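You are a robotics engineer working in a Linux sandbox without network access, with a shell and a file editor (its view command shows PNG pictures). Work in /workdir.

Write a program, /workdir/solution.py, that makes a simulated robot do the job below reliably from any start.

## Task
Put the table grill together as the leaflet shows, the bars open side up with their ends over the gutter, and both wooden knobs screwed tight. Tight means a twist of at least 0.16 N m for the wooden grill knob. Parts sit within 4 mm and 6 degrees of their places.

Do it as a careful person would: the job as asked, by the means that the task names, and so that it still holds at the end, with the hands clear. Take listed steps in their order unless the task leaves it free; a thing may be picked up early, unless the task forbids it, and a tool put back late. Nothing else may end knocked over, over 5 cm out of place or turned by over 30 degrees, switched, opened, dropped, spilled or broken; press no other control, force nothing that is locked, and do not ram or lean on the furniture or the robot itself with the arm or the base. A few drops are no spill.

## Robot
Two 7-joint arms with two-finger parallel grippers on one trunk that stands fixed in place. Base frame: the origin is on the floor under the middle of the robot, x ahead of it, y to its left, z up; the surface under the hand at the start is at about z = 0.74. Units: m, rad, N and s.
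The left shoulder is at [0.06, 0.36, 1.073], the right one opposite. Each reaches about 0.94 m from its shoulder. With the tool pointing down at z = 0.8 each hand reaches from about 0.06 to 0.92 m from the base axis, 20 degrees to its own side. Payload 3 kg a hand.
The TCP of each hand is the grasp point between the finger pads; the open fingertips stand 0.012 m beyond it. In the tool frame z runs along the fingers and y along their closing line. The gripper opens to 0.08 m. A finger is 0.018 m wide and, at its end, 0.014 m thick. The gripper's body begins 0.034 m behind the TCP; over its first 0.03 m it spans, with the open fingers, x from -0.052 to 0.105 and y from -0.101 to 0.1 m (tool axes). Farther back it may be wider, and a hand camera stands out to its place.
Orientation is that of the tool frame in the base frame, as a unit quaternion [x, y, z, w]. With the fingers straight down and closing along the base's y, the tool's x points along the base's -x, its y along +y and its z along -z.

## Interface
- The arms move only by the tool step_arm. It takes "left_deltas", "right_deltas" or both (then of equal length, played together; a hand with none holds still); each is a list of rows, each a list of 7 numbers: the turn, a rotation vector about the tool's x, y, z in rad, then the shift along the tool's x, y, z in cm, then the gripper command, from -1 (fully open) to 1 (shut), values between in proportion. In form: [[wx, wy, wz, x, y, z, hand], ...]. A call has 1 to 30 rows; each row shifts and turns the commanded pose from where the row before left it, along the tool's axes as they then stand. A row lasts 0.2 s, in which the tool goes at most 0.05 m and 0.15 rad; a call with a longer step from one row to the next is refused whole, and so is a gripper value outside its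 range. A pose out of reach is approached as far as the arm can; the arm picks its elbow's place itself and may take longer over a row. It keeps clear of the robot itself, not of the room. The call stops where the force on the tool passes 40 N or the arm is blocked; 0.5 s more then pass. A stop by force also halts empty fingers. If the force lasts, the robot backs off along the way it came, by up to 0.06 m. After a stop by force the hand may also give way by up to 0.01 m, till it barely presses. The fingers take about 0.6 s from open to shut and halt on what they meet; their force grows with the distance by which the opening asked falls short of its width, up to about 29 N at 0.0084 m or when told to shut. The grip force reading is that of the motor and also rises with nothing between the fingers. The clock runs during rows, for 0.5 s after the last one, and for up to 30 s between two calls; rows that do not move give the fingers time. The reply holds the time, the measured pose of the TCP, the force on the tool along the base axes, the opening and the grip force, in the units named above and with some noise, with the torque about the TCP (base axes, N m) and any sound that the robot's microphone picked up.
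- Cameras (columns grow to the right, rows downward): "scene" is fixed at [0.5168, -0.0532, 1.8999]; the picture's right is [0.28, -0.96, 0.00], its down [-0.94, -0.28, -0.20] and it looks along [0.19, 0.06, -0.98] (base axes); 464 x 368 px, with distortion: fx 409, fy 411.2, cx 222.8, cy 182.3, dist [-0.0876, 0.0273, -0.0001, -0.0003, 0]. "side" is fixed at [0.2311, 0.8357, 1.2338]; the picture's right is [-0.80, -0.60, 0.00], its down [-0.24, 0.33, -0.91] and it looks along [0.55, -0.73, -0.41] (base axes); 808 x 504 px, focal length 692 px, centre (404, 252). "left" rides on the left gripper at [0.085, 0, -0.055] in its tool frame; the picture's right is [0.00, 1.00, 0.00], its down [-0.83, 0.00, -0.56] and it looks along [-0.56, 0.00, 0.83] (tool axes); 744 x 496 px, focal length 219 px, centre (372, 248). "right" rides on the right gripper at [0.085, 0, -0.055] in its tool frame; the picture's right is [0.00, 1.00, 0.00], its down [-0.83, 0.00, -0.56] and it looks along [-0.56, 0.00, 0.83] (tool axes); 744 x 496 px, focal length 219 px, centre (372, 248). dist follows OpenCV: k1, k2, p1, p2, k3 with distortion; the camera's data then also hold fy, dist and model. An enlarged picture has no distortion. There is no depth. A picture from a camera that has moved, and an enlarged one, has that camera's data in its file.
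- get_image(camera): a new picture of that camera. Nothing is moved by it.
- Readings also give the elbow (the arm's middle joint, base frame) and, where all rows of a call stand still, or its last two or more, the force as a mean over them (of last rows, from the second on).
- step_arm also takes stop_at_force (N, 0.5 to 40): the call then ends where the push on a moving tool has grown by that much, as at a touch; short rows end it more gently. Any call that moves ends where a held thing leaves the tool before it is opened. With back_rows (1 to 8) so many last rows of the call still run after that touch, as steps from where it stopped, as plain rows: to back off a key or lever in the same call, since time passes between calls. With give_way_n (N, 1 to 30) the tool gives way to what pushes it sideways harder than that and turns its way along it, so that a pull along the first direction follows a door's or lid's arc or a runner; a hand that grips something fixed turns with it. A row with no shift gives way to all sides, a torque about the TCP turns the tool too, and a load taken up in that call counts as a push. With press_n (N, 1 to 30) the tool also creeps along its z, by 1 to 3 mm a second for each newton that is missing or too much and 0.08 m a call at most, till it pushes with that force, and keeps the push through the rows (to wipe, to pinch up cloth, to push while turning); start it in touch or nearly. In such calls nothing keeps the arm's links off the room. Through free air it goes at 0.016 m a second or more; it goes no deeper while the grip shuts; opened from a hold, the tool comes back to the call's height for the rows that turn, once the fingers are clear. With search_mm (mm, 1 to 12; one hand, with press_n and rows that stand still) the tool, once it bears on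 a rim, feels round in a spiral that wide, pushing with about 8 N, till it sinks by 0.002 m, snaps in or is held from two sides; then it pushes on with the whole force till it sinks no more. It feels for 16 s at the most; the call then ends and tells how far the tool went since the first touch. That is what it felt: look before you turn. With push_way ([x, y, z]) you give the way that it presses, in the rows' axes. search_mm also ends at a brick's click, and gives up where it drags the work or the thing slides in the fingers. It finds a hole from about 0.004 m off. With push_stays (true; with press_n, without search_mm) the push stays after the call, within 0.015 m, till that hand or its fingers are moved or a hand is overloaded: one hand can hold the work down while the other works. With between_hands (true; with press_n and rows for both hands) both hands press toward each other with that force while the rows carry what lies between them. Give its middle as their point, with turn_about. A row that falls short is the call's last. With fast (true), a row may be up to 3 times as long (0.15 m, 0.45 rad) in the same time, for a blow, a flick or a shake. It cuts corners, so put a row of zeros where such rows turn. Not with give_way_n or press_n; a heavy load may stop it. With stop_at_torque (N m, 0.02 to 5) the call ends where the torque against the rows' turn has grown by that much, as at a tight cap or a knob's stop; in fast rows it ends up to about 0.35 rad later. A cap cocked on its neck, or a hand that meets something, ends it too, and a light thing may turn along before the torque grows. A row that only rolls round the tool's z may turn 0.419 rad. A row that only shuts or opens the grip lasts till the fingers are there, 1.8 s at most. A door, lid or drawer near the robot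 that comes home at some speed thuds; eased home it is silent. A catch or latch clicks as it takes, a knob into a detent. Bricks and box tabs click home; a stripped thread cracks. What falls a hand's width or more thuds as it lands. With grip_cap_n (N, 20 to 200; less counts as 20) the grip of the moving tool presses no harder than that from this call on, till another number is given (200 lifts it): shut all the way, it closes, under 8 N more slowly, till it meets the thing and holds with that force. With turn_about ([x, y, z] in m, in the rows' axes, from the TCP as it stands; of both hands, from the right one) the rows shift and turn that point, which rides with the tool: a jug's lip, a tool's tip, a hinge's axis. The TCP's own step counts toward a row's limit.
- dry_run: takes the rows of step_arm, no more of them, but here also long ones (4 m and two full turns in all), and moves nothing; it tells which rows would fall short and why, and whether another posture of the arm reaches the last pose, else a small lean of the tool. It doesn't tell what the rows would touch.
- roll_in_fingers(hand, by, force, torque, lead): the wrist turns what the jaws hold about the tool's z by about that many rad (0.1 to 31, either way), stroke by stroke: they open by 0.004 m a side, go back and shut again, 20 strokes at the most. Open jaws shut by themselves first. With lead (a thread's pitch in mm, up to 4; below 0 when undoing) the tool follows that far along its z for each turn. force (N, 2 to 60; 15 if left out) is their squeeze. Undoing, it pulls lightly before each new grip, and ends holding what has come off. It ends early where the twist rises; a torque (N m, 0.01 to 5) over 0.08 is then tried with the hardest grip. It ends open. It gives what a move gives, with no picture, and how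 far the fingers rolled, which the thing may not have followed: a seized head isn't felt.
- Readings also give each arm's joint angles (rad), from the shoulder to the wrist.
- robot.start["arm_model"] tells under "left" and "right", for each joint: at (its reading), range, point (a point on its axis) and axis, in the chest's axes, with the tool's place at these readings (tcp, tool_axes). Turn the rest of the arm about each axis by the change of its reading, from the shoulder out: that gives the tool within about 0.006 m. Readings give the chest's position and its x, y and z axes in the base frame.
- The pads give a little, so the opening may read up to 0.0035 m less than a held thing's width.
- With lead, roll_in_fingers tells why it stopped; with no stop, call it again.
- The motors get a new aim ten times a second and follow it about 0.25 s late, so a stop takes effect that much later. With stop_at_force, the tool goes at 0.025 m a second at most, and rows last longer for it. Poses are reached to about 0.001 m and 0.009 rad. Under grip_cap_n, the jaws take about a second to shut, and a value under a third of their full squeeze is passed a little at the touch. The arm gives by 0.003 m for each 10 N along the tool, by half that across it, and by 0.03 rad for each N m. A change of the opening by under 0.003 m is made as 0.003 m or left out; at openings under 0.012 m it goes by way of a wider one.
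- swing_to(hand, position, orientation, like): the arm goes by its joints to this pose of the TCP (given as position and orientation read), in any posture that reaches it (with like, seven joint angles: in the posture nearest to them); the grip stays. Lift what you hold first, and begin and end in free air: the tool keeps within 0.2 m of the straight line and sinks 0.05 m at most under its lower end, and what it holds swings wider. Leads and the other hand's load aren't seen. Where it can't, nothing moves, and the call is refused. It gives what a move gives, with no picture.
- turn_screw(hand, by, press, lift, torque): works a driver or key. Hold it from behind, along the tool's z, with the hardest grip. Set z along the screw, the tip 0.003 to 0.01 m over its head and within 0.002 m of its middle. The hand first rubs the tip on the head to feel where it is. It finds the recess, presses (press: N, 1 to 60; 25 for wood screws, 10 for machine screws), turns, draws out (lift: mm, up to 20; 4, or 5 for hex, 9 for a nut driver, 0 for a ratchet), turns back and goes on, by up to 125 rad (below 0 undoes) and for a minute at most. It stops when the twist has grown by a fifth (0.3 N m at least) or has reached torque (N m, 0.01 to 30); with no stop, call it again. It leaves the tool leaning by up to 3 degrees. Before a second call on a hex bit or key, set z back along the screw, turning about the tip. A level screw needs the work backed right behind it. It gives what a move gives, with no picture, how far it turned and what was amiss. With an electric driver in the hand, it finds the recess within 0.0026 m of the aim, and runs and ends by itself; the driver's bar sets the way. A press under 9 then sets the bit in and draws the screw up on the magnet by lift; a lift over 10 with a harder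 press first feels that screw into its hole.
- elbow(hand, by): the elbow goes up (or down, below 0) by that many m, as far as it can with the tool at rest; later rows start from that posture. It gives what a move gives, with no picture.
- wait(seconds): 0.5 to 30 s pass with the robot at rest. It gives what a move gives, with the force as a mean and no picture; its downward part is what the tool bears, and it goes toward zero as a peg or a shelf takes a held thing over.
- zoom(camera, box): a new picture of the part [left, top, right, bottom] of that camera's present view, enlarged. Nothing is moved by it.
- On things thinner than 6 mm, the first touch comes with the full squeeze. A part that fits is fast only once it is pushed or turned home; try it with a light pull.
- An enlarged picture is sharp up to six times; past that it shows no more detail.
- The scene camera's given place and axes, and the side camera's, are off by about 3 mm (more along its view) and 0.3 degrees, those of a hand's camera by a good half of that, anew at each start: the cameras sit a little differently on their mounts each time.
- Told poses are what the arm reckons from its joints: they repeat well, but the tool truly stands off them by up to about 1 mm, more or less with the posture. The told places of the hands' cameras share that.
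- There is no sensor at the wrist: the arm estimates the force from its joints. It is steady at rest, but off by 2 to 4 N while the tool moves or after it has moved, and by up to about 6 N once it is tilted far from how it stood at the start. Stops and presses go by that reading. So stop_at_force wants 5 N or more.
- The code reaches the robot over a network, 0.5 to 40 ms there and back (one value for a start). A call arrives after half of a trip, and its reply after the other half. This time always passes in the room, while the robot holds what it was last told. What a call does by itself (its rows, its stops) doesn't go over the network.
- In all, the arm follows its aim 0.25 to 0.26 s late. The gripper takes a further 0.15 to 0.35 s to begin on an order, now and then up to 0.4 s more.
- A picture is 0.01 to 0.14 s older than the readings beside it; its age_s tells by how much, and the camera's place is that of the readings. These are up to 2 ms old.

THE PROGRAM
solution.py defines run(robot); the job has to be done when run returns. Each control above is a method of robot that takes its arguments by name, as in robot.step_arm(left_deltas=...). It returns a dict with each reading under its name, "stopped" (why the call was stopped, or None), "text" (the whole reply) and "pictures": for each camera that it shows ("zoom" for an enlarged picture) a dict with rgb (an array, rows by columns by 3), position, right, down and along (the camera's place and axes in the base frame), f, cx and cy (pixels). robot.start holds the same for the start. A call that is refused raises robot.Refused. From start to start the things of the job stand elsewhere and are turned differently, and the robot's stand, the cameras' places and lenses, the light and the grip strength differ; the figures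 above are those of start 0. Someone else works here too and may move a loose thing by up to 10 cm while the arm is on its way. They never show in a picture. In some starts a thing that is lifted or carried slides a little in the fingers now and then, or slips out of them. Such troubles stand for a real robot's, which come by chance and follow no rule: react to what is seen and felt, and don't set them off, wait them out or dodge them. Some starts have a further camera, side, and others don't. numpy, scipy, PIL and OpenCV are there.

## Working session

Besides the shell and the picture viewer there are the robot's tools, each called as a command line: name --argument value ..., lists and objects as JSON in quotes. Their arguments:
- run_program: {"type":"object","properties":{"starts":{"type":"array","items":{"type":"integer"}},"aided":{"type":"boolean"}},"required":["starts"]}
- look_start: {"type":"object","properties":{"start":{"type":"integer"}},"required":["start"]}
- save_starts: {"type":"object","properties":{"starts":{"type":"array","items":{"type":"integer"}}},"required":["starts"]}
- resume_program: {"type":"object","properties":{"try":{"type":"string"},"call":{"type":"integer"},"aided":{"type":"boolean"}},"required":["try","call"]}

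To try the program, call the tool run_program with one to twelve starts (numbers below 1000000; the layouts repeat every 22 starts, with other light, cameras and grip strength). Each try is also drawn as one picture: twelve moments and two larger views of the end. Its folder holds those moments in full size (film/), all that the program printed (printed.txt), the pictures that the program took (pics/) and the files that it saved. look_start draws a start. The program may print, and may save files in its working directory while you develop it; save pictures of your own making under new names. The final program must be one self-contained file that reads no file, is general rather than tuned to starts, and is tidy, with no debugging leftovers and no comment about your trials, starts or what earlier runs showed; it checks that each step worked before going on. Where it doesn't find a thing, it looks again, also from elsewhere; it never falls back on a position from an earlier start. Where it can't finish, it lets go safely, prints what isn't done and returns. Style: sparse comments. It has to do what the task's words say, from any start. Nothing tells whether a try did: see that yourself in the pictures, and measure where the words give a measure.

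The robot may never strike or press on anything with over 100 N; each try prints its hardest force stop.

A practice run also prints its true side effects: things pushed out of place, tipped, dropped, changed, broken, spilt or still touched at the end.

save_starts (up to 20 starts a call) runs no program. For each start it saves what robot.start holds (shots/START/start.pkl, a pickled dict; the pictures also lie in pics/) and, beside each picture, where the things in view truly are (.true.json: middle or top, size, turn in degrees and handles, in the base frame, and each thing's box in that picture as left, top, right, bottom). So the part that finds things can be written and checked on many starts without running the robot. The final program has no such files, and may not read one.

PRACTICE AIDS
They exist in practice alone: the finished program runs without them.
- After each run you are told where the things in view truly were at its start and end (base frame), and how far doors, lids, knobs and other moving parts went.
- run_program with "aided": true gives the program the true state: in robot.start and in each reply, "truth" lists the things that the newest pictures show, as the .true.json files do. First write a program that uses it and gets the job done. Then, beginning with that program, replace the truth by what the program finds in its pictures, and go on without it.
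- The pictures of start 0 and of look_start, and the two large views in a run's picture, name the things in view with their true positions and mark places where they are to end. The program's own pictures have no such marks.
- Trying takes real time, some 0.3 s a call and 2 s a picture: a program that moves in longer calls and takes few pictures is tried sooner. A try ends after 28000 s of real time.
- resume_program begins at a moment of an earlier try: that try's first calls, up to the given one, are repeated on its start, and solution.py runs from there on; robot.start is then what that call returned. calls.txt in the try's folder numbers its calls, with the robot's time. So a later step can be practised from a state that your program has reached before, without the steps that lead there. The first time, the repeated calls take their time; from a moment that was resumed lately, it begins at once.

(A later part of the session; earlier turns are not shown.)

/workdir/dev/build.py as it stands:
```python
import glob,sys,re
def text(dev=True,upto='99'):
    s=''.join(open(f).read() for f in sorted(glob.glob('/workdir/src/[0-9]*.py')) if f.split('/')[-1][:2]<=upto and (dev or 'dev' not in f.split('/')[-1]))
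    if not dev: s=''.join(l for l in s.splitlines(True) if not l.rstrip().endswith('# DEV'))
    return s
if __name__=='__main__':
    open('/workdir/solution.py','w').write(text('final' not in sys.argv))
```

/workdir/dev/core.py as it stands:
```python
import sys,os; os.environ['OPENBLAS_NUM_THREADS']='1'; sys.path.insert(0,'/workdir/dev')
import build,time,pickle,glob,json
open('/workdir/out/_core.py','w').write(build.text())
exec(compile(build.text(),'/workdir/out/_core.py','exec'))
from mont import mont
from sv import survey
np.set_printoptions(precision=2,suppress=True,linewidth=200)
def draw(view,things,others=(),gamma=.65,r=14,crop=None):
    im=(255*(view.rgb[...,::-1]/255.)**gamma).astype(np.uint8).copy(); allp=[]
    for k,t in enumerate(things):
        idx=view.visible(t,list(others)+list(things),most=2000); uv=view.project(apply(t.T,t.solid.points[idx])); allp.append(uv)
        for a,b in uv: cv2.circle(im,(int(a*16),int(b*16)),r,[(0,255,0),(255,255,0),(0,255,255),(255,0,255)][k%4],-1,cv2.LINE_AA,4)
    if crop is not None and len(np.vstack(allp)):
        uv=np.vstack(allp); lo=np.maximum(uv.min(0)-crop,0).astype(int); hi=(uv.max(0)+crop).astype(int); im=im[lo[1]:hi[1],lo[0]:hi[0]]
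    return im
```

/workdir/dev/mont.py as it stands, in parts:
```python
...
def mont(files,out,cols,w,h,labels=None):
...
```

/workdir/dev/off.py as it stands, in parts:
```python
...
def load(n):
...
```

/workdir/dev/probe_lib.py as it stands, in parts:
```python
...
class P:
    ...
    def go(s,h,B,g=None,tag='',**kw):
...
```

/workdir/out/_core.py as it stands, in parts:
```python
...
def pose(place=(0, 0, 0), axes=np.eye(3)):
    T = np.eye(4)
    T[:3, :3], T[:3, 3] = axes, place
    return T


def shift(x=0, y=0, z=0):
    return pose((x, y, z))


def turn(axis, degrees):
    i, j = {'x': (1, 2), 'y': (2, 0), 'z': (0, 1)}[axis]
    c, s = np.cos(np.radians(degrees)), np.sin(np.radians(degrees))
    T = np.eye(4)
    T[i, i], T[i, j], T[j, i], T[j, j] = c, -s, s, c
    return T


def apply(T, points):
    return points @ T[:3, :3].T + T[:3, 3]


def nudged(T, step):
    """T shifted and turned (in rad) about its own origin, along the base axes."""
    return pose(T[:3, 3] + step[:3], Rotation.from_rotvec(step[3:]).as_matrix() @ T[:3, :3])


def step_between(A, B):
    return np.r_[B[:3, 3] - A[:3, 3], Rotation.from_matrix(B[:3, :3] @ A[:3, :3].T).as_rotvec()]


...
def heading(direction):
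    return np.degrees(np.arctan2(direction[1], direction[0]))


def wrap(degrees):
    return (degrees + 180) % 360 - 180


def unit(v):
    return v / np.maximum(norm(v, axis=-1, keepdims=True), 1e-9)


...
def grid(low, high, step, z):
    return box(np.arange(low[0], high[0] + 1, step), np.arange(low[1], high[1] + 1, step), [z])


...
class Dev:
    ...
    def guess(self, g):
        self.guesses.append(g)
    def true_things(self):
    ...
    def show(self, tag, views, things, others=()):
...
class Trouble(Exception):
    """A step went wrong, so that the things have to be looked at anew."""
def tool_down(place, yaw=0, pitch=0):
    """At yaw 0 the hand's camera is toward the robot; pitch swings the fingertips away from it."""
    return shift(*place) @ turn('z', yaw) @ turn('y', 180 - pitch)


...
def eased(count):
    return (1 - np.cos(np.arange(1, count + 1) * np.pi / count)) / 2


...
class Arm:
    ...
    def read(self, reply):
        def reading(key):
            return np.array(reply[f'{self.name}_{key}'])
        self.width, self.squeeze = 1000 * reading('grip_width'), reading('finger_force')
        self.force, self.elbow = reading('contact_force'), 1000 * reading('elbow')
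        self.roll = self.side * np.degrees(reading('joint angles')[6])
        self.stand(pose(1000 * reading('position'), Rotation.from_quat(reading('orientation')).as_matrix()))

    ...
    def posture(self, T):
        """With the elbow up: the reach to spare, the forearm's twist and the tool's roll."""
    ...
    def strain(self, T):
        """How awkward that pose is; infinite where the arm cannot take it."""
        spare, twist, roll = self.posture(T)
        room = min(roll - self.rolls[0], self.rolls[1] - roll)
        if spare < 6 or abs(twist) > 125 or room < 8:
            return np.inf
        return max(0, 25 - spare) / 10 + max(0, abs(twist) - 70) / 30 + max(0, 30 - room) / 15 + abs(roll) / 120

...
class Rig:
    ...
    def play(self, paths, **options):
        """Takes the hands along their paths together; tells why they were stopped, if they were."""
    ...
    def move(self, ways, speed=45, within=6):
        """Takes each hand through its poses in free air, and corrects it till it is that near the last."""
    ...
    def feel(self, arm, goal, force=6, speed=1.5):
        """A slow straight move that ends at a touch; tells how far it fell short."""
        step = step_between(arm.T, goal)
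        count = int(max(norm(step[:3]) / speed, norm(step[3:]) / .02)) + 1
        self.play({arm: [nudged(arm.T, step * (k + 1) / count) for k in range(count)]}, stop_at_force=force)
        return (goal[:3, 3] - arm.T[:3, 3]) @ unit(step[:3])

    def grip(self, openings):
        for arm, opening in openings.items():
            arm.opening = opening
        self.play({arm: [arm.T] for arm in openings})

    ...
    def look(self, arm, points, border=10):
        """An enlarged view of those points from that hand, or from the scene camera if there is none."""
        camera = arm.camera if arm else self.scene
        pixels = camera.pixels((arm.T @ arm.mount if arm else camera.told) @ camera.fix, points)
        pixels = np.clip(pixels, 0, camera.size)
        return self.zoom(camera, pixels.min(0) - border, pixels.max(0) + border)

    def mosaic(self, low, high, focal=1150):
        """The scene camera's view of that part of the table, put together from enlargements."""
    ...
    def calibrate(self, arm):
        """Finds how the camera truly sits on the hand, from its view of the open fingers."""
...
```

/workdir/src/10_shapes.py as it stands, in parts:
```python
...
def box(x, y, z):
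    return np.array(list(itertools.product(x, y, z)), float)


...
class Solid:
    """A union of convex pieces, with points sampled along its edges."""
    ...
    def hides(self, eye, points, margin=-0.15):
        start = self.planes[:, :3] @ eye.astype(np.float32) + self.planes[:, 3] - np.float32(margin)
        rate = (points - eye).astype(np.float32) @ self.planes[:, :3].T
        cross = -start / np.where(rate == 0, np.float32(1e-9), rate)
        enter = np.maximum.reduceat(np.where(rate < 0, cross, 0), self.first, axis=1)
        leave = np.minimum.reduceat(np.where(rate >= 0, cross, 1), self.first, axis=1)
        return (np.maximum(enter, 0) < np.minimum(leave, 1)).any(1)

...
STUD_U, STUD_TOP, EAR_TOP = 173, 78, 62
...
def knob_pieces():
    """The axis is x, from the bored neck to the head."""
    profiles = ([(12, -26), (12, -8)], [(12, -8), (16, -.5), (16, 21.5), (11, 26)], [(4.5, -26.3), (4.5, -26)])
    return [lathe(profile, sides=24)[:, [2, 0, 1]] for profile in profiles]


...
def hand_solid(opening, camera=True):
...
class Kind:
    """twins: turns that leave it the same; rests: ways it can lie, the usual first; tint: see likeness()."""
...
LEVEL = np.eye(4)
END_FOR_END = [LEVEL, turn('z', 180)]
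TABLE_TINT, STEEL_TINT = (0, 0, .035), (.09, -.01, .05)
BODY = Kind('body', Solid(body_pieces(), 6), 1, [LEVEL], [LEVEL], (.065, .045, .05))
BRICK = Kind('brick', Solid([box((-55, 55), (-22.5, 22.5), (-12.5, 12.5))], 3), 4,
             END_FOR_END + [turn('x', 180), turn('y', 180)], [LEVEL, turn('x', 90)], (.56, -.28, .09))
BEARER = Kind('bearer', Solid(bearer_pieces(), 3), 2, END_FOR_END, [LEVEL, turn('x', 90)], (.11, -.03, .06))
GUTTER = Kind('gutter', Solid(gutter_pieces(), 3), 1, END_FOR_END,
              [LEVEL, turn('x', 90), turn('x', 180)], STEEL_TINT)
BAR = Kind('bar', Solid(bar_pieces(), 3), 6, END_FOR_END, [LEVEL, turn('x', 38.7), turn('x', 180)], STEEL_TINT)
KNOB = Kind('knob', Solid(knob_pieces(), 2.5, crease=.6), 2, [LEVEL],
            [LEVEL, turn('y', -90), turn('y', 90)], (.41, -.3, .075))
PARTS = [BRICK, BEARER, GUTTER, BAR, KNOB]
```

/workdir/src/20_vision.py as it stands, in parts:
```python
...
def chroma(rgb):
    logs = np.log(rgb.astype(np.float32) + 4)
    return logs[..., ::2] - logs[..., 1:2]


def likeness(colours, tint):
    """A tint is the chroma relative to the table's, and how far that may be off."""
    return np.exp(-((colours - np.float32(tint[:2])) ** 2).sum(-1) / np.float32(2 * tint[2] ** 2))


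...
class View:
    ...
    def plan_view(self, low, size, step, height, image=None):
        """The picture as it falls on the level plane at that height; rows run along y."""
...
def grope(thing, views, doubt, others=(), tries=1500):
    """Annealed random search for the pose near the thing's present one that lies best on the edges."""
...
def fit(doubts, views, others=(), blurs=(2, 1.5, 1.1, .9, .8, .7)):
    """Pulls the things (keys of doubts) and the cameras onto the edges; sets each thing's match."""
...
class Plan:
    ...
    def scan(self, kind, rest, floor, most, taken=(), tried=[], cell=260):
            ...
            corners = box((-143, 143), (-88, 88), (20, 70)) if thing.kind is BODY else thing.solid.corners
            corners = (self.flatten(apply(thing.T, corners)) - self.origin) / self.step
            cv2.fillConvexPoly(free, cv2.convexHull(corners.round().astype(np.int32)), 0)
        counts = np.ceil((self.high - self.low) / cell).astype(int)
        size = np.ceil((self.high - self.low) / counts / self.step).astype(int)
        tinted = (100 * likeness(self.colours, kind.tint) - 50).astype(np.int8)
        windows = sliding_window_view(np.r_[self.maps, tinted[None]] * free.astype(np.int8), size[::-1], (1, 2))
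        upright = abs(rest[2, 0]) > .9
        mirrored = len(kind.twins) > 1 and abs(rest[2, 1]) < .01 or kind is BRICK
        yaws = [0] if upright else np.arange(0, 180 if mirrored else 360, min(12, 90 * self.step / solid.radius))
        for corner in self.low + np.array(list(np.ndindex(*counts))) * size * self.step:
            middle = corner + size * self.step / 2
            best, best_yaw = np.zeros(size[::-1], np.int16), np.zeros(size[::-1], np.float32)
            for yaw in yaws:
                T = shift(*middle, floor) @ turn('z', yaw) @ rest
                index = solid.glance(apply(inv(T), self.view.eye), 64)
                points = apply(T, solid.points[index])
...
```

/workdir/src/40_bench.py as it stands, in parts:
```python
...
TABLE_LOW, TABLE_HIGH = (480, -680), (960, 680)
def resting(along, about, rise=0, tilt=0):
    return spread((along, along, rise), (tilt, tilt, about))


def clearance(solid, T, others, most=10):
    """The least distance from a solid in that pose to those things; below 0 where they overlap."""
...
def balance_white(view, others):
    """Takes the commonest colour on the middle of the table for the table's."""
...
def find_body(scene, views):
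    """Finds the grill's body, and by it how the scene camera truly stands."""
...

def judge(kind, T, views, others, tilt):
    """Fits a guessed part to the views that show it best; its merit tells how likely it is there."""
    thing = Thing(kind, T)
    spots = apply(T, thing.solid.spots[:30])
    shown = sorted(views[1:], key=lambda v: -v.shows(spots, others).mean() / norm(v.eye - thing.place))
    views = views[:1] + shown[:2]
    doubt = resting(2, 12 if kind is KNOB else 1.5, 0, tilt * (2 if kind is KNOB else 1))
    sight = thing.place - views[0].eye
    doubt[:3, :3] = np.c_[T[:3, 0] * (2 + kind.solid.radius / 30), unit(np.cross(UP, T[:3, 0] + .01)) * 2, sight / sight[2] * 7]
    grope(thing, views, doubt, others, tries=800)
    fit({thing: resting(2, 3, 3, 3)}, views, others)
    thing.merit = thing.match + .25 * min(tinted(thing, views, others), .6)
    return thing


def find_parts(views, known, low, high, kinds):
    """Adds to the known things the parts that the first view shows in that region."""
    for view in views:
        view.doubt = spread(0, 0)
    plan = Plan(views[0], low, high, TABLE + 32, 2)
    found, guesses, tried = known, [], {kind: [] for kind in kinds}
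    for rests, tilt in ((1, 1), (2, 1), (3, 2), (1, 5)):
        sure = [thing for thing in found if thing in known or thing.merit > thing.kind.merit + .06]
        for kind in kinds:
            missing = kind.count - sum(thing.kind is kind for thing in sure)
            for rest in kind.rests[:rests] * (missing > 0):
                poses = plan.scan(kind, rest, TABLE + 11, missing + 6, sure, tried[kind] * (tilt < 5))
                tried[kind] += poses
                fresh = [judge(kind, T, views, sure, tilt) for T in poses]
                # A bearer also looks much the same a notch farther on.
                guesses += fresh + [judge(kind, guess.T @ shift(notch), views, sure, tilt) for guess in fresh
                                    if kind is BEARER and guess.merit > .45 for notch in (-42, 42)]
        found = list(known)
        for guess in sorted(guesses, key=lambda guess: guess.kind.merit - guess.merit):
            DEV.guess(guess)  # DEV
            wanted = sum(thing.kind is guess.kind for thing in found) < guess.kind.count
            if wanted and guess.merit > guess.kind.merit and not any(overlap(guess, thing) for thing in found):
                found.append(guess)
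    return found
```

```bash
cd /workdir && python3 - <<'EOF'
s=open('src/40_bench.py').read()
s=s.replace('''def judge(kind, T, views, others, tilt):''','''def judge(kind, T, views, others, tilt=None):''')
old=s[s.index("    doubt = resting(2, 12 if kind is KNOB"):s.index("    fit({thing: resting(2, 3, 3, 3)}, views, others)")]
s=s.replace(old,'''    if tilt:
        doubt = resting(0, 12, 0, 2 * tilt) if kind is KNOB else resting(0, 1.5, 0, tilt)
        sight, across = thing.place - views[0].eye, unit(np.cross(UP, T[:3, 0] + .01))
        doubt[:3, :3] = np.c_[np.cross(across, UP) * (2 + kind.solid.radius / 30), across * 2, sight / sight[2] * 7]
        grope(thing, views, doubt, others, tries=800)
''')
s=s.replace("judge(kind, guess.T @ shift(notch), views, sure, tilt)","judge(kind, guess.T @ shift(notch), views, sure)")
s+='''

class Room:
    """How far each place on the table is from its edge and from all that stands there but the body."""
    STEP = 4

    def __init__(self, scene, body):
        size = np.subtract(TABLE_HIGH, TABLE_LOW) // self.STEP
        rgb = scene.plan_view(TABLE_LOW, size, self.STEP, TABLE, cv2.blur(scene.rgb, (3, 3)))
        bare = (likeness(chroma(rgb) - scene.camera.white, TABLE_TINT) > .1) & (rgb.min(2) > 0)
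        points = grid(TABLE_LOW, np.subtract(TABLE_HIGH, self.STEP), self.STEP, TABLE)
        back = inv(body.T)
        hidden = BODY.solid.hides(apply(back, scene.eye), apply(back, points), 6).reshape(size).T
        hidden |= (norm(np.maximum(abs(apply(back, points)[:, :2]) - (143, 88), 0), axis=1) < 6).reshape(size).T
        free = cv2.medianBlur((bare | hidden).astype(np.uint8), 5)
        self.distances = self.STEP * cv2.distanceTransform(np.pad(free, 1), cv2.DIST_L2, 5)[1:-1, 1:-1]
        cv2.imwrite('room.png', np.hstack([rgb[..., ::-1], np.repeat(np.clip(self.distances * 2 + 60. * free, 0, 255)[..., None], 3, 2).astype(np.uint8)]))  # DEV

    def around(self, points):
        cells = np.round((points[..., :2] - TABLE_LOW) / self.STEP).astype(int)
        cells = np.clip(cells, 0, np.array(self.distances.shape[::-1]) - 1)
        return self.distances[cells[..., 1], cells[..., 0]]
'''
open('src/40_bench.py','w').write(s)
EOF
cat > src/50_plan.py <<'EOF'


# ---------------------------------------------------------------- grasps and plans

class Grasp:
    """The tool's pose in a part's frame, what the jaws span there, and how much it is to be avoided."""

    def __init__(self, T, width, cost):
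        self.T, self.width, self.cost = T, width, cost
        thin = width < 3
        self.openings = [8, 12] if thin else [width + 3, width + 5, width + 8, width + 14]
        self.release = 12 if thin else max(12, width + 4)


def grasps(kind, width, tip, cost=0, pitches=(0, 6, 12, 20, 28), side=LEVEL):
    """Grasps from above with the fingertips at that point, once the part is turned by side."""
    found = {}
    for twin, flip, pitch, sign in itertools.product(kind.twins, (0, 180), pitches, (-1, 1)):
        T = tool_down(np.add(tip, (0, 0, pitch / 12)), flip, sign * pitch) @ shift(z=-12)
        T = twin @ inv(side) @ T
        found[tuple(T.round(2).flat)] = Grasp(T, width, cost + pitch / 12)
    return list(found.values())


GRASPS = {
    BODY: [grasp for side in (-1, 1) for u in range(-105, 106, 35)
           for grasp in grasps(BODY, 3, (u, 86.5 * side, 53), 0, (0, 12, 24))],
    BRICK: grasps(BRICK, 45, (0, 0, -2.5)) + grasps(BRICK, 45, (0, 0, 2), 1) + grasps(BRICK, 45, (0, 0, 4.5), 3),
    BEARER: grasps(BEARER, 4, (0, 0, 2.5)),
    GUTTER: grasps(GUTTER, 1.2, (0, 13.9, -2)),
    BAR: grasps(BAR, 1.5, (0, 11.25, 1.6)),
    KNOB: grasps(KNOB, 24, (-17, 0, -12), 0, (0, 12, 24)) + grasps(KNOB, 32, (0, 0, 2), 0, (0,), turn('y', -90)),
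}


class Slot:
    """A part's place in the body's frame."""

    def __init__(self, kind, T):
        self.kind, self.T = kind, T

    def miss(self, thing, body):
        """How far, and by what angle, the thing is off this place."""
        between = inv(body.T @ self.T) @ thing.T
        if self.kind is KNOB:
            return norm(between[:3, 3]), np.degrees(np.arccos(min(1, between[0, 0])))
        return min((gap(between, twin) for twin in self.kind.twins), key=lambda miss: miss[1])


STEPS = [
    [Slot(BRICK, shift(u, 0, 32.5) @ turn('z', 90)) for u in (-94.5, -31.5, 31.5, 94.5)],
    [Slot(BEARER, shift(0, v, z)) for v, z in ((72, 77), (-72, 71))],
    [Slot(GUTTER, shift(0, -103.5, 57))],
    [Slot(BAR, shift(u, -6.4, 87.4) @ turn('z', 90) @ turn('y', -2.4)) for u in range(-105, 106, 42)],
    [Slot(KNOB, shift(u, 0, EAR_TOP + 26) @ turn('y', -90)) for u in (-STUD_U, STUD_U)],
]


def raised(T, height):
    return shift(z=height) @ T


def bottom(solid, T):
    return apply(T, solid.corners)[:, 2].min()


def hand_room(T, opening, things, floor):
    """The hand's clearance from the things, from the floor under the fingers and from the table's back."""
    solid = hand_solid(opening)
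    corners = apply(T, solid.corners)
    heights = corners[:, 2] - np.where(solid.corners[:, 2] > -10, floor - 1.5, TABLE + 18)
    return clearance(solid, T, things, min(6, heights.min(), 945 - corners[:, 0].max()))


def tightness(room):
    return np.inf if room < .7 else 3 / room - .5


def take_cost(arm, thing, grasp, things):
    """The cost of taking a thing so, and the opening to do it with."""
    T = thing.T @ grasp.T
    cost = arm.strain(T) + grasp.cost if T[2, 2] < -.75 else np.inf
    if cost == np.inf:
        return cost, None
    others = [other for other in things if other is not thing]
    floor = bottom(thing.solid, thing.T)
    rooms = [min(hand_room(T, opening, others, floor), (opening - grasp.width) / 2 + .5) for opening in grasp.openings]
    return cost + tightness(max(rooms)), grasp.openings[np.argmax(rooms)]


def give_cost(arm, goal, grasp, things):
    """The cost of leaving a held part in that pose, and from how high above it it has to be let go."""
    T = goal @ grasp.T
    cost = arm.strain(T) + grasp.cost if T[2, 2] < -.75 else np.inf
    if cost == np.inf:
        return cost, None
    return min((cost + tightness(hand_room(raised(T, drop), grasp.release, things, TABLE)) + drop / 2, drop)
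               for drop in (0, 1.5, 3, 4.5))


def best_goal(arm, kind, goal, grasp, things):
    """Of the equal poses that a part can have in its place, the (cost, drop, pose) that suits the grasp."""
    return min(((*give_cost(arm, goal @ twin, grasp, things), goal @ twin) for twin in kind.twins), key=first)


def first(pair):
    return pair[0]


def station(arms, body, room, parts):
    """The pose of the body in which the hands reach all its places and the parts stay well clear of it."""
    feet = box((-128, 128), (-73, 73), [0])
    outline = np.r_[box((-143, 143), range(-88, 89, 22), [0]), box(range(-143, 144, 22), [0], [0])]
    left, right = arms
    knobs = np.array([part.place[:2] for part in parts if part.kind is KNOB] + [(0, 0)])

    def cost(T):
        spare = [right.posture(tool_down(apply(T, np.array(point))))[0]
                 for point in ((-STUD_U, 0, 105), (STUD_U, 0, 105), (0, 72, 90), (0, -72, 90), (0, -118, 67))]
        spare += [left.posture(tool_down(apply(T, np.array((u, 0, 100))), 0, 12))[0] for u in (-117, 117)]
        footing = min(room.around(apply(T, feet)).min() - 11, room.around(apply(T, outline)).min() + 8)
        near = norm(np.maximum(abs(apply(inv(T), np.c_[knobs, knobs[:, 0]])[:, :2]) - (165, 70), 0), axis=1).min()
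        way, angle = gap(body.T, T)
        return (np.exp((14 - min(spare)) / 6) + np.exp((12 - footing) / 6) + np.exp((70 - near) / 50)
                + way / 400 + angle / 150 + .5 * (way + angle > 0))

    poses = [shift(x, y, body.place[2]) @ turn('z', yaw)
             for x in range(600, 701, 8) for y in range(-140, 81, 10) for yaw in (-90, 90)]
    DEV.log('station costs', sorted(map(cost, poses))[0], cost(body.T))  # DEV
    return min(poses + [body.T], key=cost)


def body_way(body, goal, room):
    """Poses that slide the body to the goal; a wide turn is made where there is room for it."""
    start, angle = body.T, wrap(heading(goal[:3, 0]) - heading(body.T[:3, 0]))
    if abs(angle) < 15:
        return [start, goal]
    places = grid((650, -200), (800, 200), 8, start[2, 3])
    cost = np.exp((180 - room.around(places)) / 8) + norm(places - start[:3, 3], axis=1) / 60 + places[:, 0] / 60
    place = places[np.argmin(cost)]
    return [start, pose(place, start[:3, :3]), pose(place, goal[:3, :3]), goal]


def sampled(way, length, angle):
    poses = []
    for A, B in zip(way, way[1:]):
        far, turned = gap(A, B)
        poses += [nudged(A, s * step_between(A, B)) for s in eased(int(1.58 * max(far / length, turned / angle)) + 1)]
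    return poses


def wall_grips(arms, way, things):
    """A grasp on the body's walls for each hand, with which both can follow the way."""
    poses, options = way[:1] + sampled(way, 80, 30), []
    for arm in arms:
        options.append([])
        for grasp in GRASPS[BODY]:
            strains = [arm.strain(T @ grasp.T) for T in poses]
            rolls = [arm.posture(T @ grasp.T)[2] for T in poses]
            if max(strains) < np.inf and abs(np.diff(rolls)).max() < 90:
                cost = max(strains) + grasp.cost + tightness(hand_room(way[0] @ grasp.T, 20, things, TABLE))
                options[-1].append((cost, grasp))
    pairs = []
    for (a, left), (b, right) in itertools.product(*options):
        apart = norm(left.T[:3, 3] - right.T[:3, 3])
        abreast = min((T @ left.T)[1, 3] - (T @ right.T)[1, 3] for T in poses)
        offset = norm(left.T[:2, 3] + right.T[:2, 3]) / 2
        if apart > 170 and abreast > 100 and a + b < np.inf:
            pairs.append((a + b + offset / 60 + 150 / abreast, left, right))
    for _, left, right in sorted(pairs, key=first):
        if clearance(hand_solid(20), left.T, [Hand(20, right.T)], 40) > 35:
            return left, right


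class Hand:
    def __init__(self, opening, T):
        self.solid, self.T = hand_solid(opening), T
EOF
cat > src/60_job.py <<'EOF'


# ---------------------------------------------------------------- the job

class Job:
    def __init__(self, robot):
        self.rig = Rig(robot)
        self.body, self.room, self.parts, self.filled = None, None, [], {}

    @property
    def things(self):
        held = [arm.load for arm in self.rig.arms]
        return [thing for thing in [self.body] + self.parts if thing and thing not in held]

    def aloft(self, arm, T):
        """That pose, raised till hand and load clear all that stands on the table."""
        top = max([TABLE + 88] + [apply(thing.T, thing.solid.corners)[:, 2].max() for thing in self.things])
        low = bottom(hand_solid(80), T) - 8
        if arm.load:
            low = min(low, bottom(arm.load.solid, T @ arm.in_hand))
        return raised(T, max(0, top + 12 - low))

    def travel(self, goals, within=6):
        ways = {arm: [self.aloft(arm, arm.T), self.aloft(arm, goal), goal] for arm, goal in goals.items()}
        self.rig.move(ways, 35 if any(arm.load for arm in goals) else 45, within)

    def park(self, *arms):
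        """Takes the hands out of the way, to where their cameras overlook the grill."""
        goals = {arm: tool_down((360, 420 * arm.side, TABLE + 280), -45 * arm.side, 30) for arm in arms}
        goals = {arm: goal for arm, goal in goals.items() if gap(arm.T, goal)[0] > 20}
        if goals:
            self.travel(goals)

    def survey(self):
        rig = self.rig
        self.park(*rig.arms)
        if not self.body:
            for arm in rig.arms:
                rig.calibrate(arm)
        scene = rig.mosaic(TABLE_LOW, TABLE_HIGH)
        views = [rig.look(arm, grid((540, -280), (940, 240), 100, TABLE + 40)) for arm in rig.arms]
        for x, y, z, pitch, near in ((750, 330, 280, -12, 80), (700, 160, 260, -8, -120)):
            self.travel({arm: tool_down((x, y * arm.side, TABLE + z), 0, pitch) for arm in rig.arms})
            views += [rig.look(arm, grid((540, near), (960, 600), 20, TABLE) * (1, arm.side, 1)) for arm in rig.arms]
        self.body = find_body(scene, views)
        for view in [scene] + views[-2:]:
            balance_white(view, [self.body])
        self.room = Room(scene, self.body)
        self.parts = find_parts([scene] + views[2:], [self.body], TABLE_LOW, TABLE_HIGH, PARTS)[1:]
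        DEV.log('survey', DEV.say(self.body), [sum(p.kind is k for p in self.parts) for k in PARTS])  # DEV
        DEV.show('survey', [scene] + views[2:], self.things)  # DEV

    def sight_body(self, arms):
        """Views of the body from those hands and the scene camera, to which it is fitted anew."""
        body = self.body
        views = [self.rig.look(arm, apply(body.T, body.solid.points[::20])) for arm in (*arms, None)]
        grope(body, views, resting(2.5, .6), self.things, tries=600)
        fit({body: resting(1.5, .4, .7, .1)}, views, self.things)
        return views

    def bring_body(self):
        """Slides the body with both hands to where all its places are in reach."""
        rig, body = self.rig, self.body
        goal = station(rig.arms, body, self.room, self.parts)
        if goal is body.T:
            return
        way = body_way(body, goal, self.room)
        DEV.log('body way', [(*map(int, T[:2, 3]), int(heading(T[:3, 0]))) for T in way])  # DEV
        grips = wall_grips(rig.arms, way, self.parts)
        if not grips:
            raise Trouble('no way to slide the body')
        grips = dict(zip(rig.arms, grips))
        DEV.log('grips', [(g.T[:3, 3], g.cost) for g in grips.values()])  # DEV
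        for arm in rig.arms:
            arm.opening = 20
        self.travel({arm: raised(body.T @ grasp.T, 60) for arm, grasp in grips.items()})
        views = self.sight_body(rig.arms)
        DEV.log(DEV.say(body)); DEV.show('walls', views, [body], self.parts)  # DEV
        if body.match < .3 or gap(body.T, way[0])[0] > 12:
            raise Trouble('the body is not where it was')
        rig.move({arm: [raised(body.T @ grasp.T, 22)] for arm, grasp in grips.items()}, within=1)
        for arm, grasp in grips.items():
            if rig.feel(arm, body.T @ grasp.T, 7, 3) > 4:
                raise Trouble('a finger met the wall')
        rig.grip({arm: 0 for arm in rig.arms})
        DEV.log('walls held', [(arm.width, arm.squeeze, arm.force) for arm in rig.arms])  # DEV
        poses = sampled([body.T] + way[1:], 12, 4)
        held = {arm: inv(body.T) @ arm.T for arm in rig.arms}
        stopped = rig.play({arm: [T @ held[arm] for T in poses] for arm in rig.arms})
        DEV.log('slid', stopped, [(arm.width, arm.squeeze, arm.force, gap(arm.T, goal @ held[arm])) for arm in rig.arms])  # DEV
        body.T = goal
        rig.grip({arm: 20 for arm in rig.arms})
        rig.move({arm: [raised(arm.T, 60)] for arm in rig.arms})
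        views = self.sight_body(rig.arms)
        DEV.log(DEV.say(body), gap(body.T, goal)); DEV.show('slid', views, [body], self.parts)  # DEV
        if stopped or body.match < .3:
            raise Trouble('the body did not follow')


def run(robot):
    job = Job(robot)
    job.survey()
    job.bring_body()
    job.park(*job.rig.arms)
EOF
python3 - <<'EOF'
s=open('/workdir/src/10_shapes.py').read()
s=s.replace("KNOB = Kind('knob', Solid(knob_pieces(), 2.5, crease=.6), 2, [LEVEL],","KNOB = Kind('knob', Solid(knob_pieces(), 2.5, crease=.6), 2, [turn('x', a) for a in range(0, 360, 15)],")
open('/workdir/src/10_shapes.py','w').write(s)
s=open('/workdir/src/20_vision.py').read()
s=s.replace("mirrored = len(kind.twins) > 1 and abs(rest[2, 1]) < .01 or kind is BRICK","mirrored = kind.twins is END_FOR_END and abs(rest[2, 1]) < .01 or kind is BRICK")
open('/workdir/src/20_vision.py','w').write(s)
EOF
cd dev && cat > t.py <<'EOF'
from off import *
ims=[]
for n in map(int,sys.argv[1:]):
    V=load(n); sc=V['scene']; hv=[V[k] for k in ('watchl','watchr','topl','topr','midl','midr')]
    b=find_body(sc,hv); balance_white(sc,[b]); st=pickle.load(open(f'../shots/{n}/start.pkl','rb')); arms=[Arm(h,st) for h in ('left','right')]
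    parts=[t for t in DEV.true_things() if t.kind is not BODY]; t0=time.time()
    room=Room(sc,b); ims.append(cv2.imread('room.png')); DEV.quiet=True
    g=station(arms,b,room,parts); way=body_way(b,g,room); t1=time.time(); gr=wall_grips(arms,way,parts)
    print(n,[(*map(int,T[:2,3]),int(heading(T[:3,0]))) for T in way],gr and [(*map(int,x.T[:2,3]),x.cost) for x in gr],'%.1f %.1f'%(t1-t0,time.time()-t1))
mont(ims,'../out/m%s.png'%sys.argv[1],7,240,340)
EOF
(python3 t.py 1 0 2 3 4 7 8 > ../out/a.txt 2>&1 & python3 t.py 9 11 12 14 16 17 20 > ../out/b.txt 2>&1; wait; cat ../out/a.txt ../out/b.txt); python3 -c "
import cv2,numpy as np;cv2.imwrite('../out/m2.png',np.vstack([cv2.imread('../out/m1.png'),cv2.imread('../out/m9.png')]))"
```

```text
1 [(753, 56, -159), (754, 56, -159), (754, 56, -90), (664, -30, -90)] None 1.8 0.8
0 [(692, 45, -95), (632, -10, -90)] [(-105, -86, 0.0), (105, 86, 0.0)] 1.7 0.4
2 [(692, 75, -90), (616, 20, -90)] [(-105, 86, 0.0), (105, -86, 0.0)] 1.7 0.4
3 [(720, -120, -3), (706, -96, -3), (706, -96, -90), (632, -80, -90)] [(-107, 86, 1.0), (105, -86, 0.0)] 1.8 0.8
4 [(720, -124, -89), (624, -90, -90)] [(-105, -86, 0.0), (105, 86, 0.0)] 1.7 0.4
7 [(786, 36, 87), (656, -30, 90)] [(105, 86, 0.0), (-105, 86, 0.0)] 1.6 0.4
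8 [(708, -60, -85), (632, -80, -90)] [(-105, -86, 0.0), (105, 86, 0.0)] 1.7 0.4
9 [(726, -13, 178), (722, -16, 178), (722, -16, -90), (656, -50, -90)] [(-35, -86, 0.0), (105, 86, 0.0)] 1.8 0.7
11 [(740, -163, 0), (706, -144, 0), (706, -144, -90), (624, -100, -90)] None 1.8 0.7
12 [(738, 58, 0), (706, -8, 0), (706, -8, -90), (640, -70, -90)] [(-105, 86, 0.0), (67, -86, 1.0)] 1.7 0.8
14 [(770, 15, 178), (762, 8, 178), (762, 8, -90), (664, -30, -90)] None 1.7 0.8
16 [(728, -118, -92), (616, -110, -90)] [(-105, -86, 0.0), (105, 86, 0.0)] 1.8 0.4
17 [(750, -8, -93), (672, -50, -90)] [(-105, -86, 0.0), (105, -86, 0.0)] 1.7 0.3
20 [(752, -51, -84), (624, -90, -90)] [(-105, -86, 0.0), (105, -86, 0.0)] 1.7 0.4
```

View /workdir/out/m2.png

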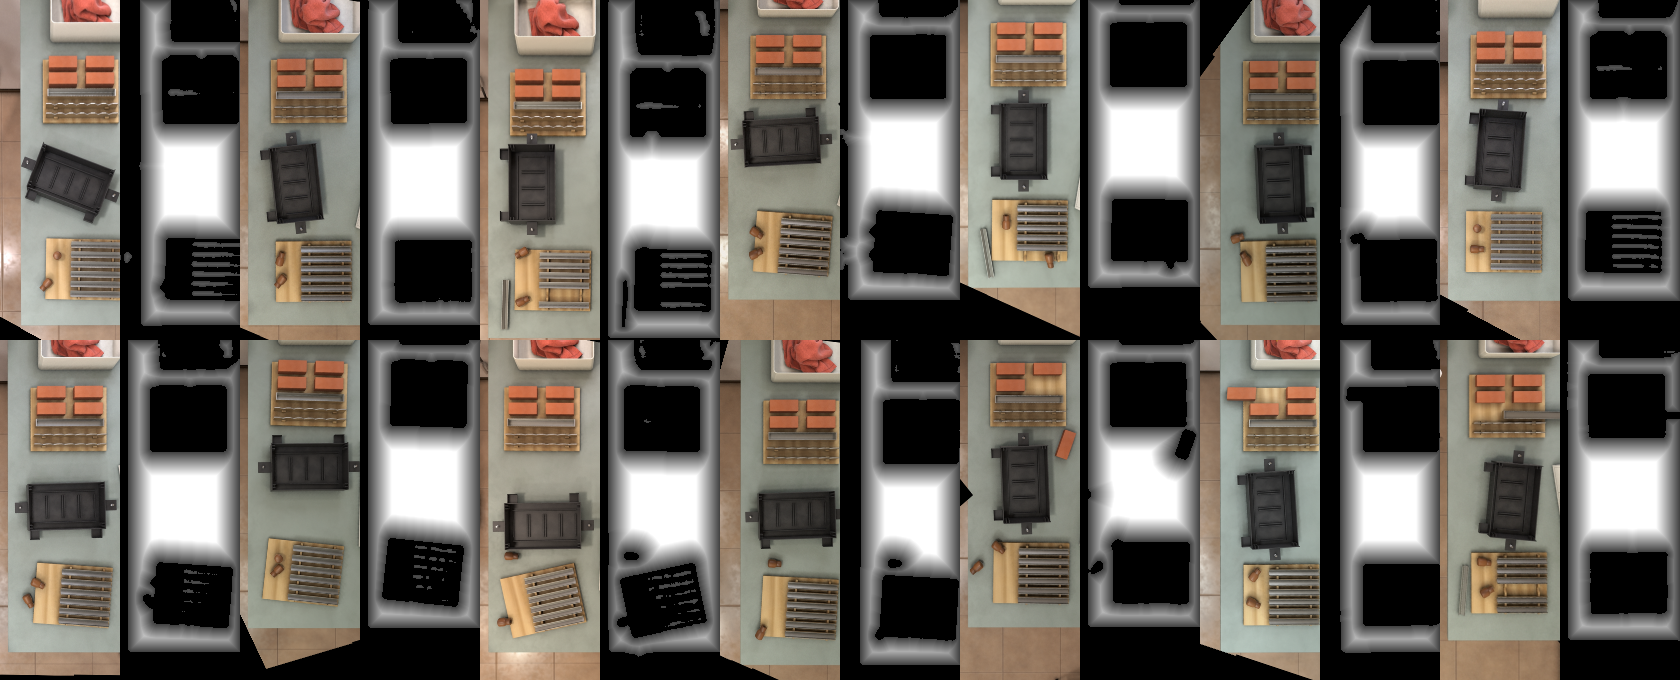

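```bash
cd /workdir && python3 - <<'EOF'
s=open('src/40_bench.py').read()
s=s.replace('''        free = cv2.medianBlur((bare | hidden).astype(np.uint8), 5)
''','''        free = cv2.medianBlur((bare | hidden).astype(np.uint8), 5)
        free[:, :int(np.median(free[len(free) // 5:-len(free) // 5].argmax(1)))] = 0
''')
open('src/40_bench.py','w').write(s)
s=open('src/50_plan.py').read()
old=s[s.index("def station("):s.index("def sampled(")]
new='''def footing(places, yaw, room, parts):
    """For the body at each of those places: how far its feet are from any edge, and it from any part."""
    axes = turn('z', yaw)[:3, :3]
    feet = room.around(places[:, None] + box((-128, 128), (-73, 73), [0]) @ axes.T).min(1) - 11
    points = np.vstack([apply(part.T, part.solid.points[::12]) for part in parts] + [np.zeros(3)])
    local = abs((points[None] - places[:, None]) @ axes)[..., :2]
    sizes = np.where(points[:, 2:] > TABLE + 42, (192, 123), (143, 88))
    return np.minimum(feet, (local - sizes).max(2).min(1))


def station(arms, body, room, parts):
    """The pose of the body in which the hands reach all its places and the parts stay well clear of it."""
    left, right = arms
    points = np.vstack([apply(part.T, part.solid.points[::12]) for part in parts] + [np.zeros(3)])
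    knobs = np.array([part.place for part in parts if part.kind is KNOB] + [np.zeros(3)])

    def spare(arm, T, point, pitch=0):
        return arm.posture(tool_down(apply(T, np.array(point)), 0, pitch))[0]

    def cost(T):
        reach = [spare(right, T, point) for point in ((0, 72, 90), (0, -72, 90), (0, -118, 67))]
        reach += [spare(arm, T, (u, 0, z), 6) for arm, z in ((left, 100), (right, 45)) for u in (-110, 110)]
        reach += [max(spare(arm, T, (u, 0, 110)) for arm in arms) for u in (-STUD_U, STUD_U)]
        stand = footing(T[None, :3, 3], heading(T[:3, 0]), room, parts)[0]
        ears = (abs(apply(inv(T), points)[:, :2]) - (192, 20)).max(1).min()
        near = norm(np.maximum(abs(apply(inv(T), knobs)[:, :2]) - (165, 70), 0), axis=1).min()
        way, angle = gap(body.T, T)
        return (np.exp((16 - min(reach)) / 8) + np.exp((16 - stand) / 8) + np.exp((12 - ears) / 8)
                + np.exp((70 - near) / 50) + way / 400 + angle / 150 + .5 * (T is not body.T))

    poses = [shift(x, y, body.place[2]) @ turn('z', yaw)
             for x in range(610, 711, 10) for y in range(-160, 121, 10) for yaw in (-90, 90)]
    return min(poses + [body.T], key=cost)


def body_way(body, goal, room, parts):
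    """Poses that slide the body to the goal, in each as near to it as there is room for."""
    yaw, angle = heading(body.T[:3, 0]), wrap(heading(goal[:3, 0]) - heading(body.T[:3, 0]))
    way, places = [body.T], grid((600, -200), (820, 200), 6, body.place[2])
    for turned in np.arange(0, angle, np.copysign(15, angle))[:-1]:
        stand = np.minimum(*(footing(places, yaw + turned + a, room, parts) for a in (0, np.copysign(10, angle))))
        cost = np.exp((16 - stand) / 6) + norm(places - goal[:3, 3], axis=1) / 40
        way.append(shift(*places[np.argmin(cost + norm(places - way[-1][:3, 3], axis=1) / 100)]) @ turn('z', yaw + turned))
    return way + [goal]


'''
s=s.replace(old,new)
old=s[s.index("def sampled("):s.index("def wall_grips(")]
s=s.replace(old,'''def sampled(way, length, angle):
    """Poses along the way, at most that far apart, and nearer to each other toward its ends."""
    marks = np.cumsum([0] + [np.divide(gap(A, B), (length, angle)).max() + 1e-6 for A, B in zip(way, way[1:])])
    shares = np.interp(eased(int(1.58 * marks[-1]) + 1) * marks[-1], marks, range(len(way))) - 1e-9
    return [nudged(way[int(s)], s % 1 * step_between(way[int(s)], way[int(s) + 1])) for s in shares]


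''')
s=s.replace('''    BODY: [grasp for side in (-1, 1) for u in range(-105, 106, 35)
           for grasp in grasps(BODY, 3, (u, 86.5 * side, 53), 0, (0, 12, 24))],
''','''    BODY: [grasp for sign in (-1, 1) for side, tips in ((LEVEL, box(range(-105, 106, 35), [86.5], [53])),
                                                        (turn('z', 90), box((-42, 42), [141.5], [66])))
           for tip in tips for grasp in grasps(BODY, 3, tip * (1, sign, 1), 0, (0, 12, 24), side)],
''')
s=s.replace("apart > 170 and abreast > 100","apart > 150 and abreast > 60")
open('src/50_plan.py','w').write(s)
s=open('src/60_job.py').read()
s=s.replace("body_way(body, goal, self.room)","body_way(body, goal, self.room, self.parts)")
open('src/60_job.py','w').write(s)
s=open('dev/t.py').read()
s=s.replace("body_way(b,g,room)","body_way(b,g,room,parts)")
open('dev/t_station.py','w').write(s)
EOF
cd dev; (python3 t_station.py 1 0 2 3 4 7 8 > ../out/a.txt 2>&1 & python3 t_station.py 9 11 12 14 16 17 20 > ../out/b.txt 2>&1; wait; cat ../out/a.txt ../out/b.txt)
```

```text
1 [(753, 56, -159), (750, 52, -159), (750, 52, -144), (738, 40, -129), (720, 28, -114), (670, 20, -90)] [(-105, -86, 0.0), (105, 86, 0.0)] 2.8 0.6
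0 [(692, 45, -95), (650, 20, -90)] [(-141, -42, 0.0), (141, 42, 0.0)] 1.6 0.4
2 [(692, 75, -90), (630, 70, -90)] [(-141, -42, 0.0), (141, 42, 0.0)] 1.6 0.5
3 [(720, -120, -3), (690, -80, -3), (690, -80, -18), (690, -80, -33), (690, -80, -48), (672, -68, -63), (640, -60, -90)] [(-105, 86, 0.0), (105, -86, 0.0)] 3.3 0.8
4 [(720, -124, -89), (630, -80, -90)] [(-141, -42, 0.0), (141, 42, 0.0)] 1.6 0.5
7 [(786, 36, 87), (702, 16, 87), (720, 16, 72), (738, 16, 57), (744, 16, 42), (744, 16, 27), (744, 16, 12), (744, 16, -2), (744, 16, -17), (744, 16, -32), (744, 16, -47), (726, 16, -62), (670, 10, -90)] None 4.9 1.3
8 [(708, -60, -85), (640, -60, -90)] [(-141, 41, 0.0), (141, -41, 0.0)] 1.6 0.5
9 [(726, -13, 178), (684, -20, 178), (690, -20, -166), (690, -20, -151), (690, -20, -136), (678, -20, -121), (660, -20, -106), (660, -20, -90)] [(-35, -86, 0.0), (105, 86, 0.0)] 3.4 0.8
11 [(740, -163, 0), (690, -110, 0), (690, -110, -15), (690, -110, -30), (690, -110, -45), (678, -104, -60), (620, -90, -90)] [(-70, 86, 0.0), (70, -86, 0.0)] 3.0 0.9
12 [(738, 58, 0), (690, -32, 0), (690, -32, -15), (690, -32, -30), (690, -32, -45), (678, -38, -60), (670, -40, -90)] [(-70, 86, 0.0), (67, -86, 1.0)] 3.1 0.9
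14 [(770, 15, 178), (738, 10, 178), (744, 10, -166), (744, 10, -151), (744, 10, -136), (720, -8, -121), (702, -2, -106), (660, 0, -90)] [(0, -86, 0.0), (105, 86, 0.0)] 3.4 0.8
16 [(728, -118, -92), (620, -100, -90)] [(-141, -42, 0.0), (141, 42, 0.0)] 1.6 0.6
17 [(750, -8, -93), (680, -20, -90)] [(-141, -42, 0.0), (141, 42, 0.0)] 1.6 0.5
20 [(752, -51, -84), (630, -70, -90)] [(-141, 41, 0.0), (141, -41, 0.0)] 1.6 0.5
```

```bash
cd /workdir && python3 - <<'EOF'
s=open('src/50_plan.py').read()
s=s.replace('''    def spare(arm, T, point, pitch=0):
        return arm.posture(tool_down(apply(T, np.array(point)), 0, pitch))[0]
''','''    def spare(arm, T, point, yaw=0, pitch=0):
        return arm.posture(tool_down(apply(T, np.array(point)), yaw, pitch))[0]
''')
s=s.replace("reach = [spare(right, T, point) for point in ((0, 72, 90), (0, -72, 90), (0, -118, 67))]","reach = [spare(right, T, (0, v, 90), 90, pitch) for v, pitch in ((72, 0), (-72, 0), (-118, 12))]")
s=s.replace("spare(arm, T, (u, 0, z), 6)","spare(arm, T, (u, 0, z), 0, 6)")
s=s.replace("for y in range(-160, 121, 10) for yaw in (-90, 90)]\n","for y in range(-160, 121, 10) for yaw in (-90, 90)\n             if abs(wrap(yaw - heading(body.T[:3, 0]))) < 110]\n")
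open('src/50_plan.py','w').write(s)
EOF
python3 dev/build.py && cd dev && python3 t_station.py 7
```

```text
7 [(786, 36, 87), (660, 10, 90)] [(141, 42, 0.0), (-141, 41, 0.0)] 0.9 0.5
```

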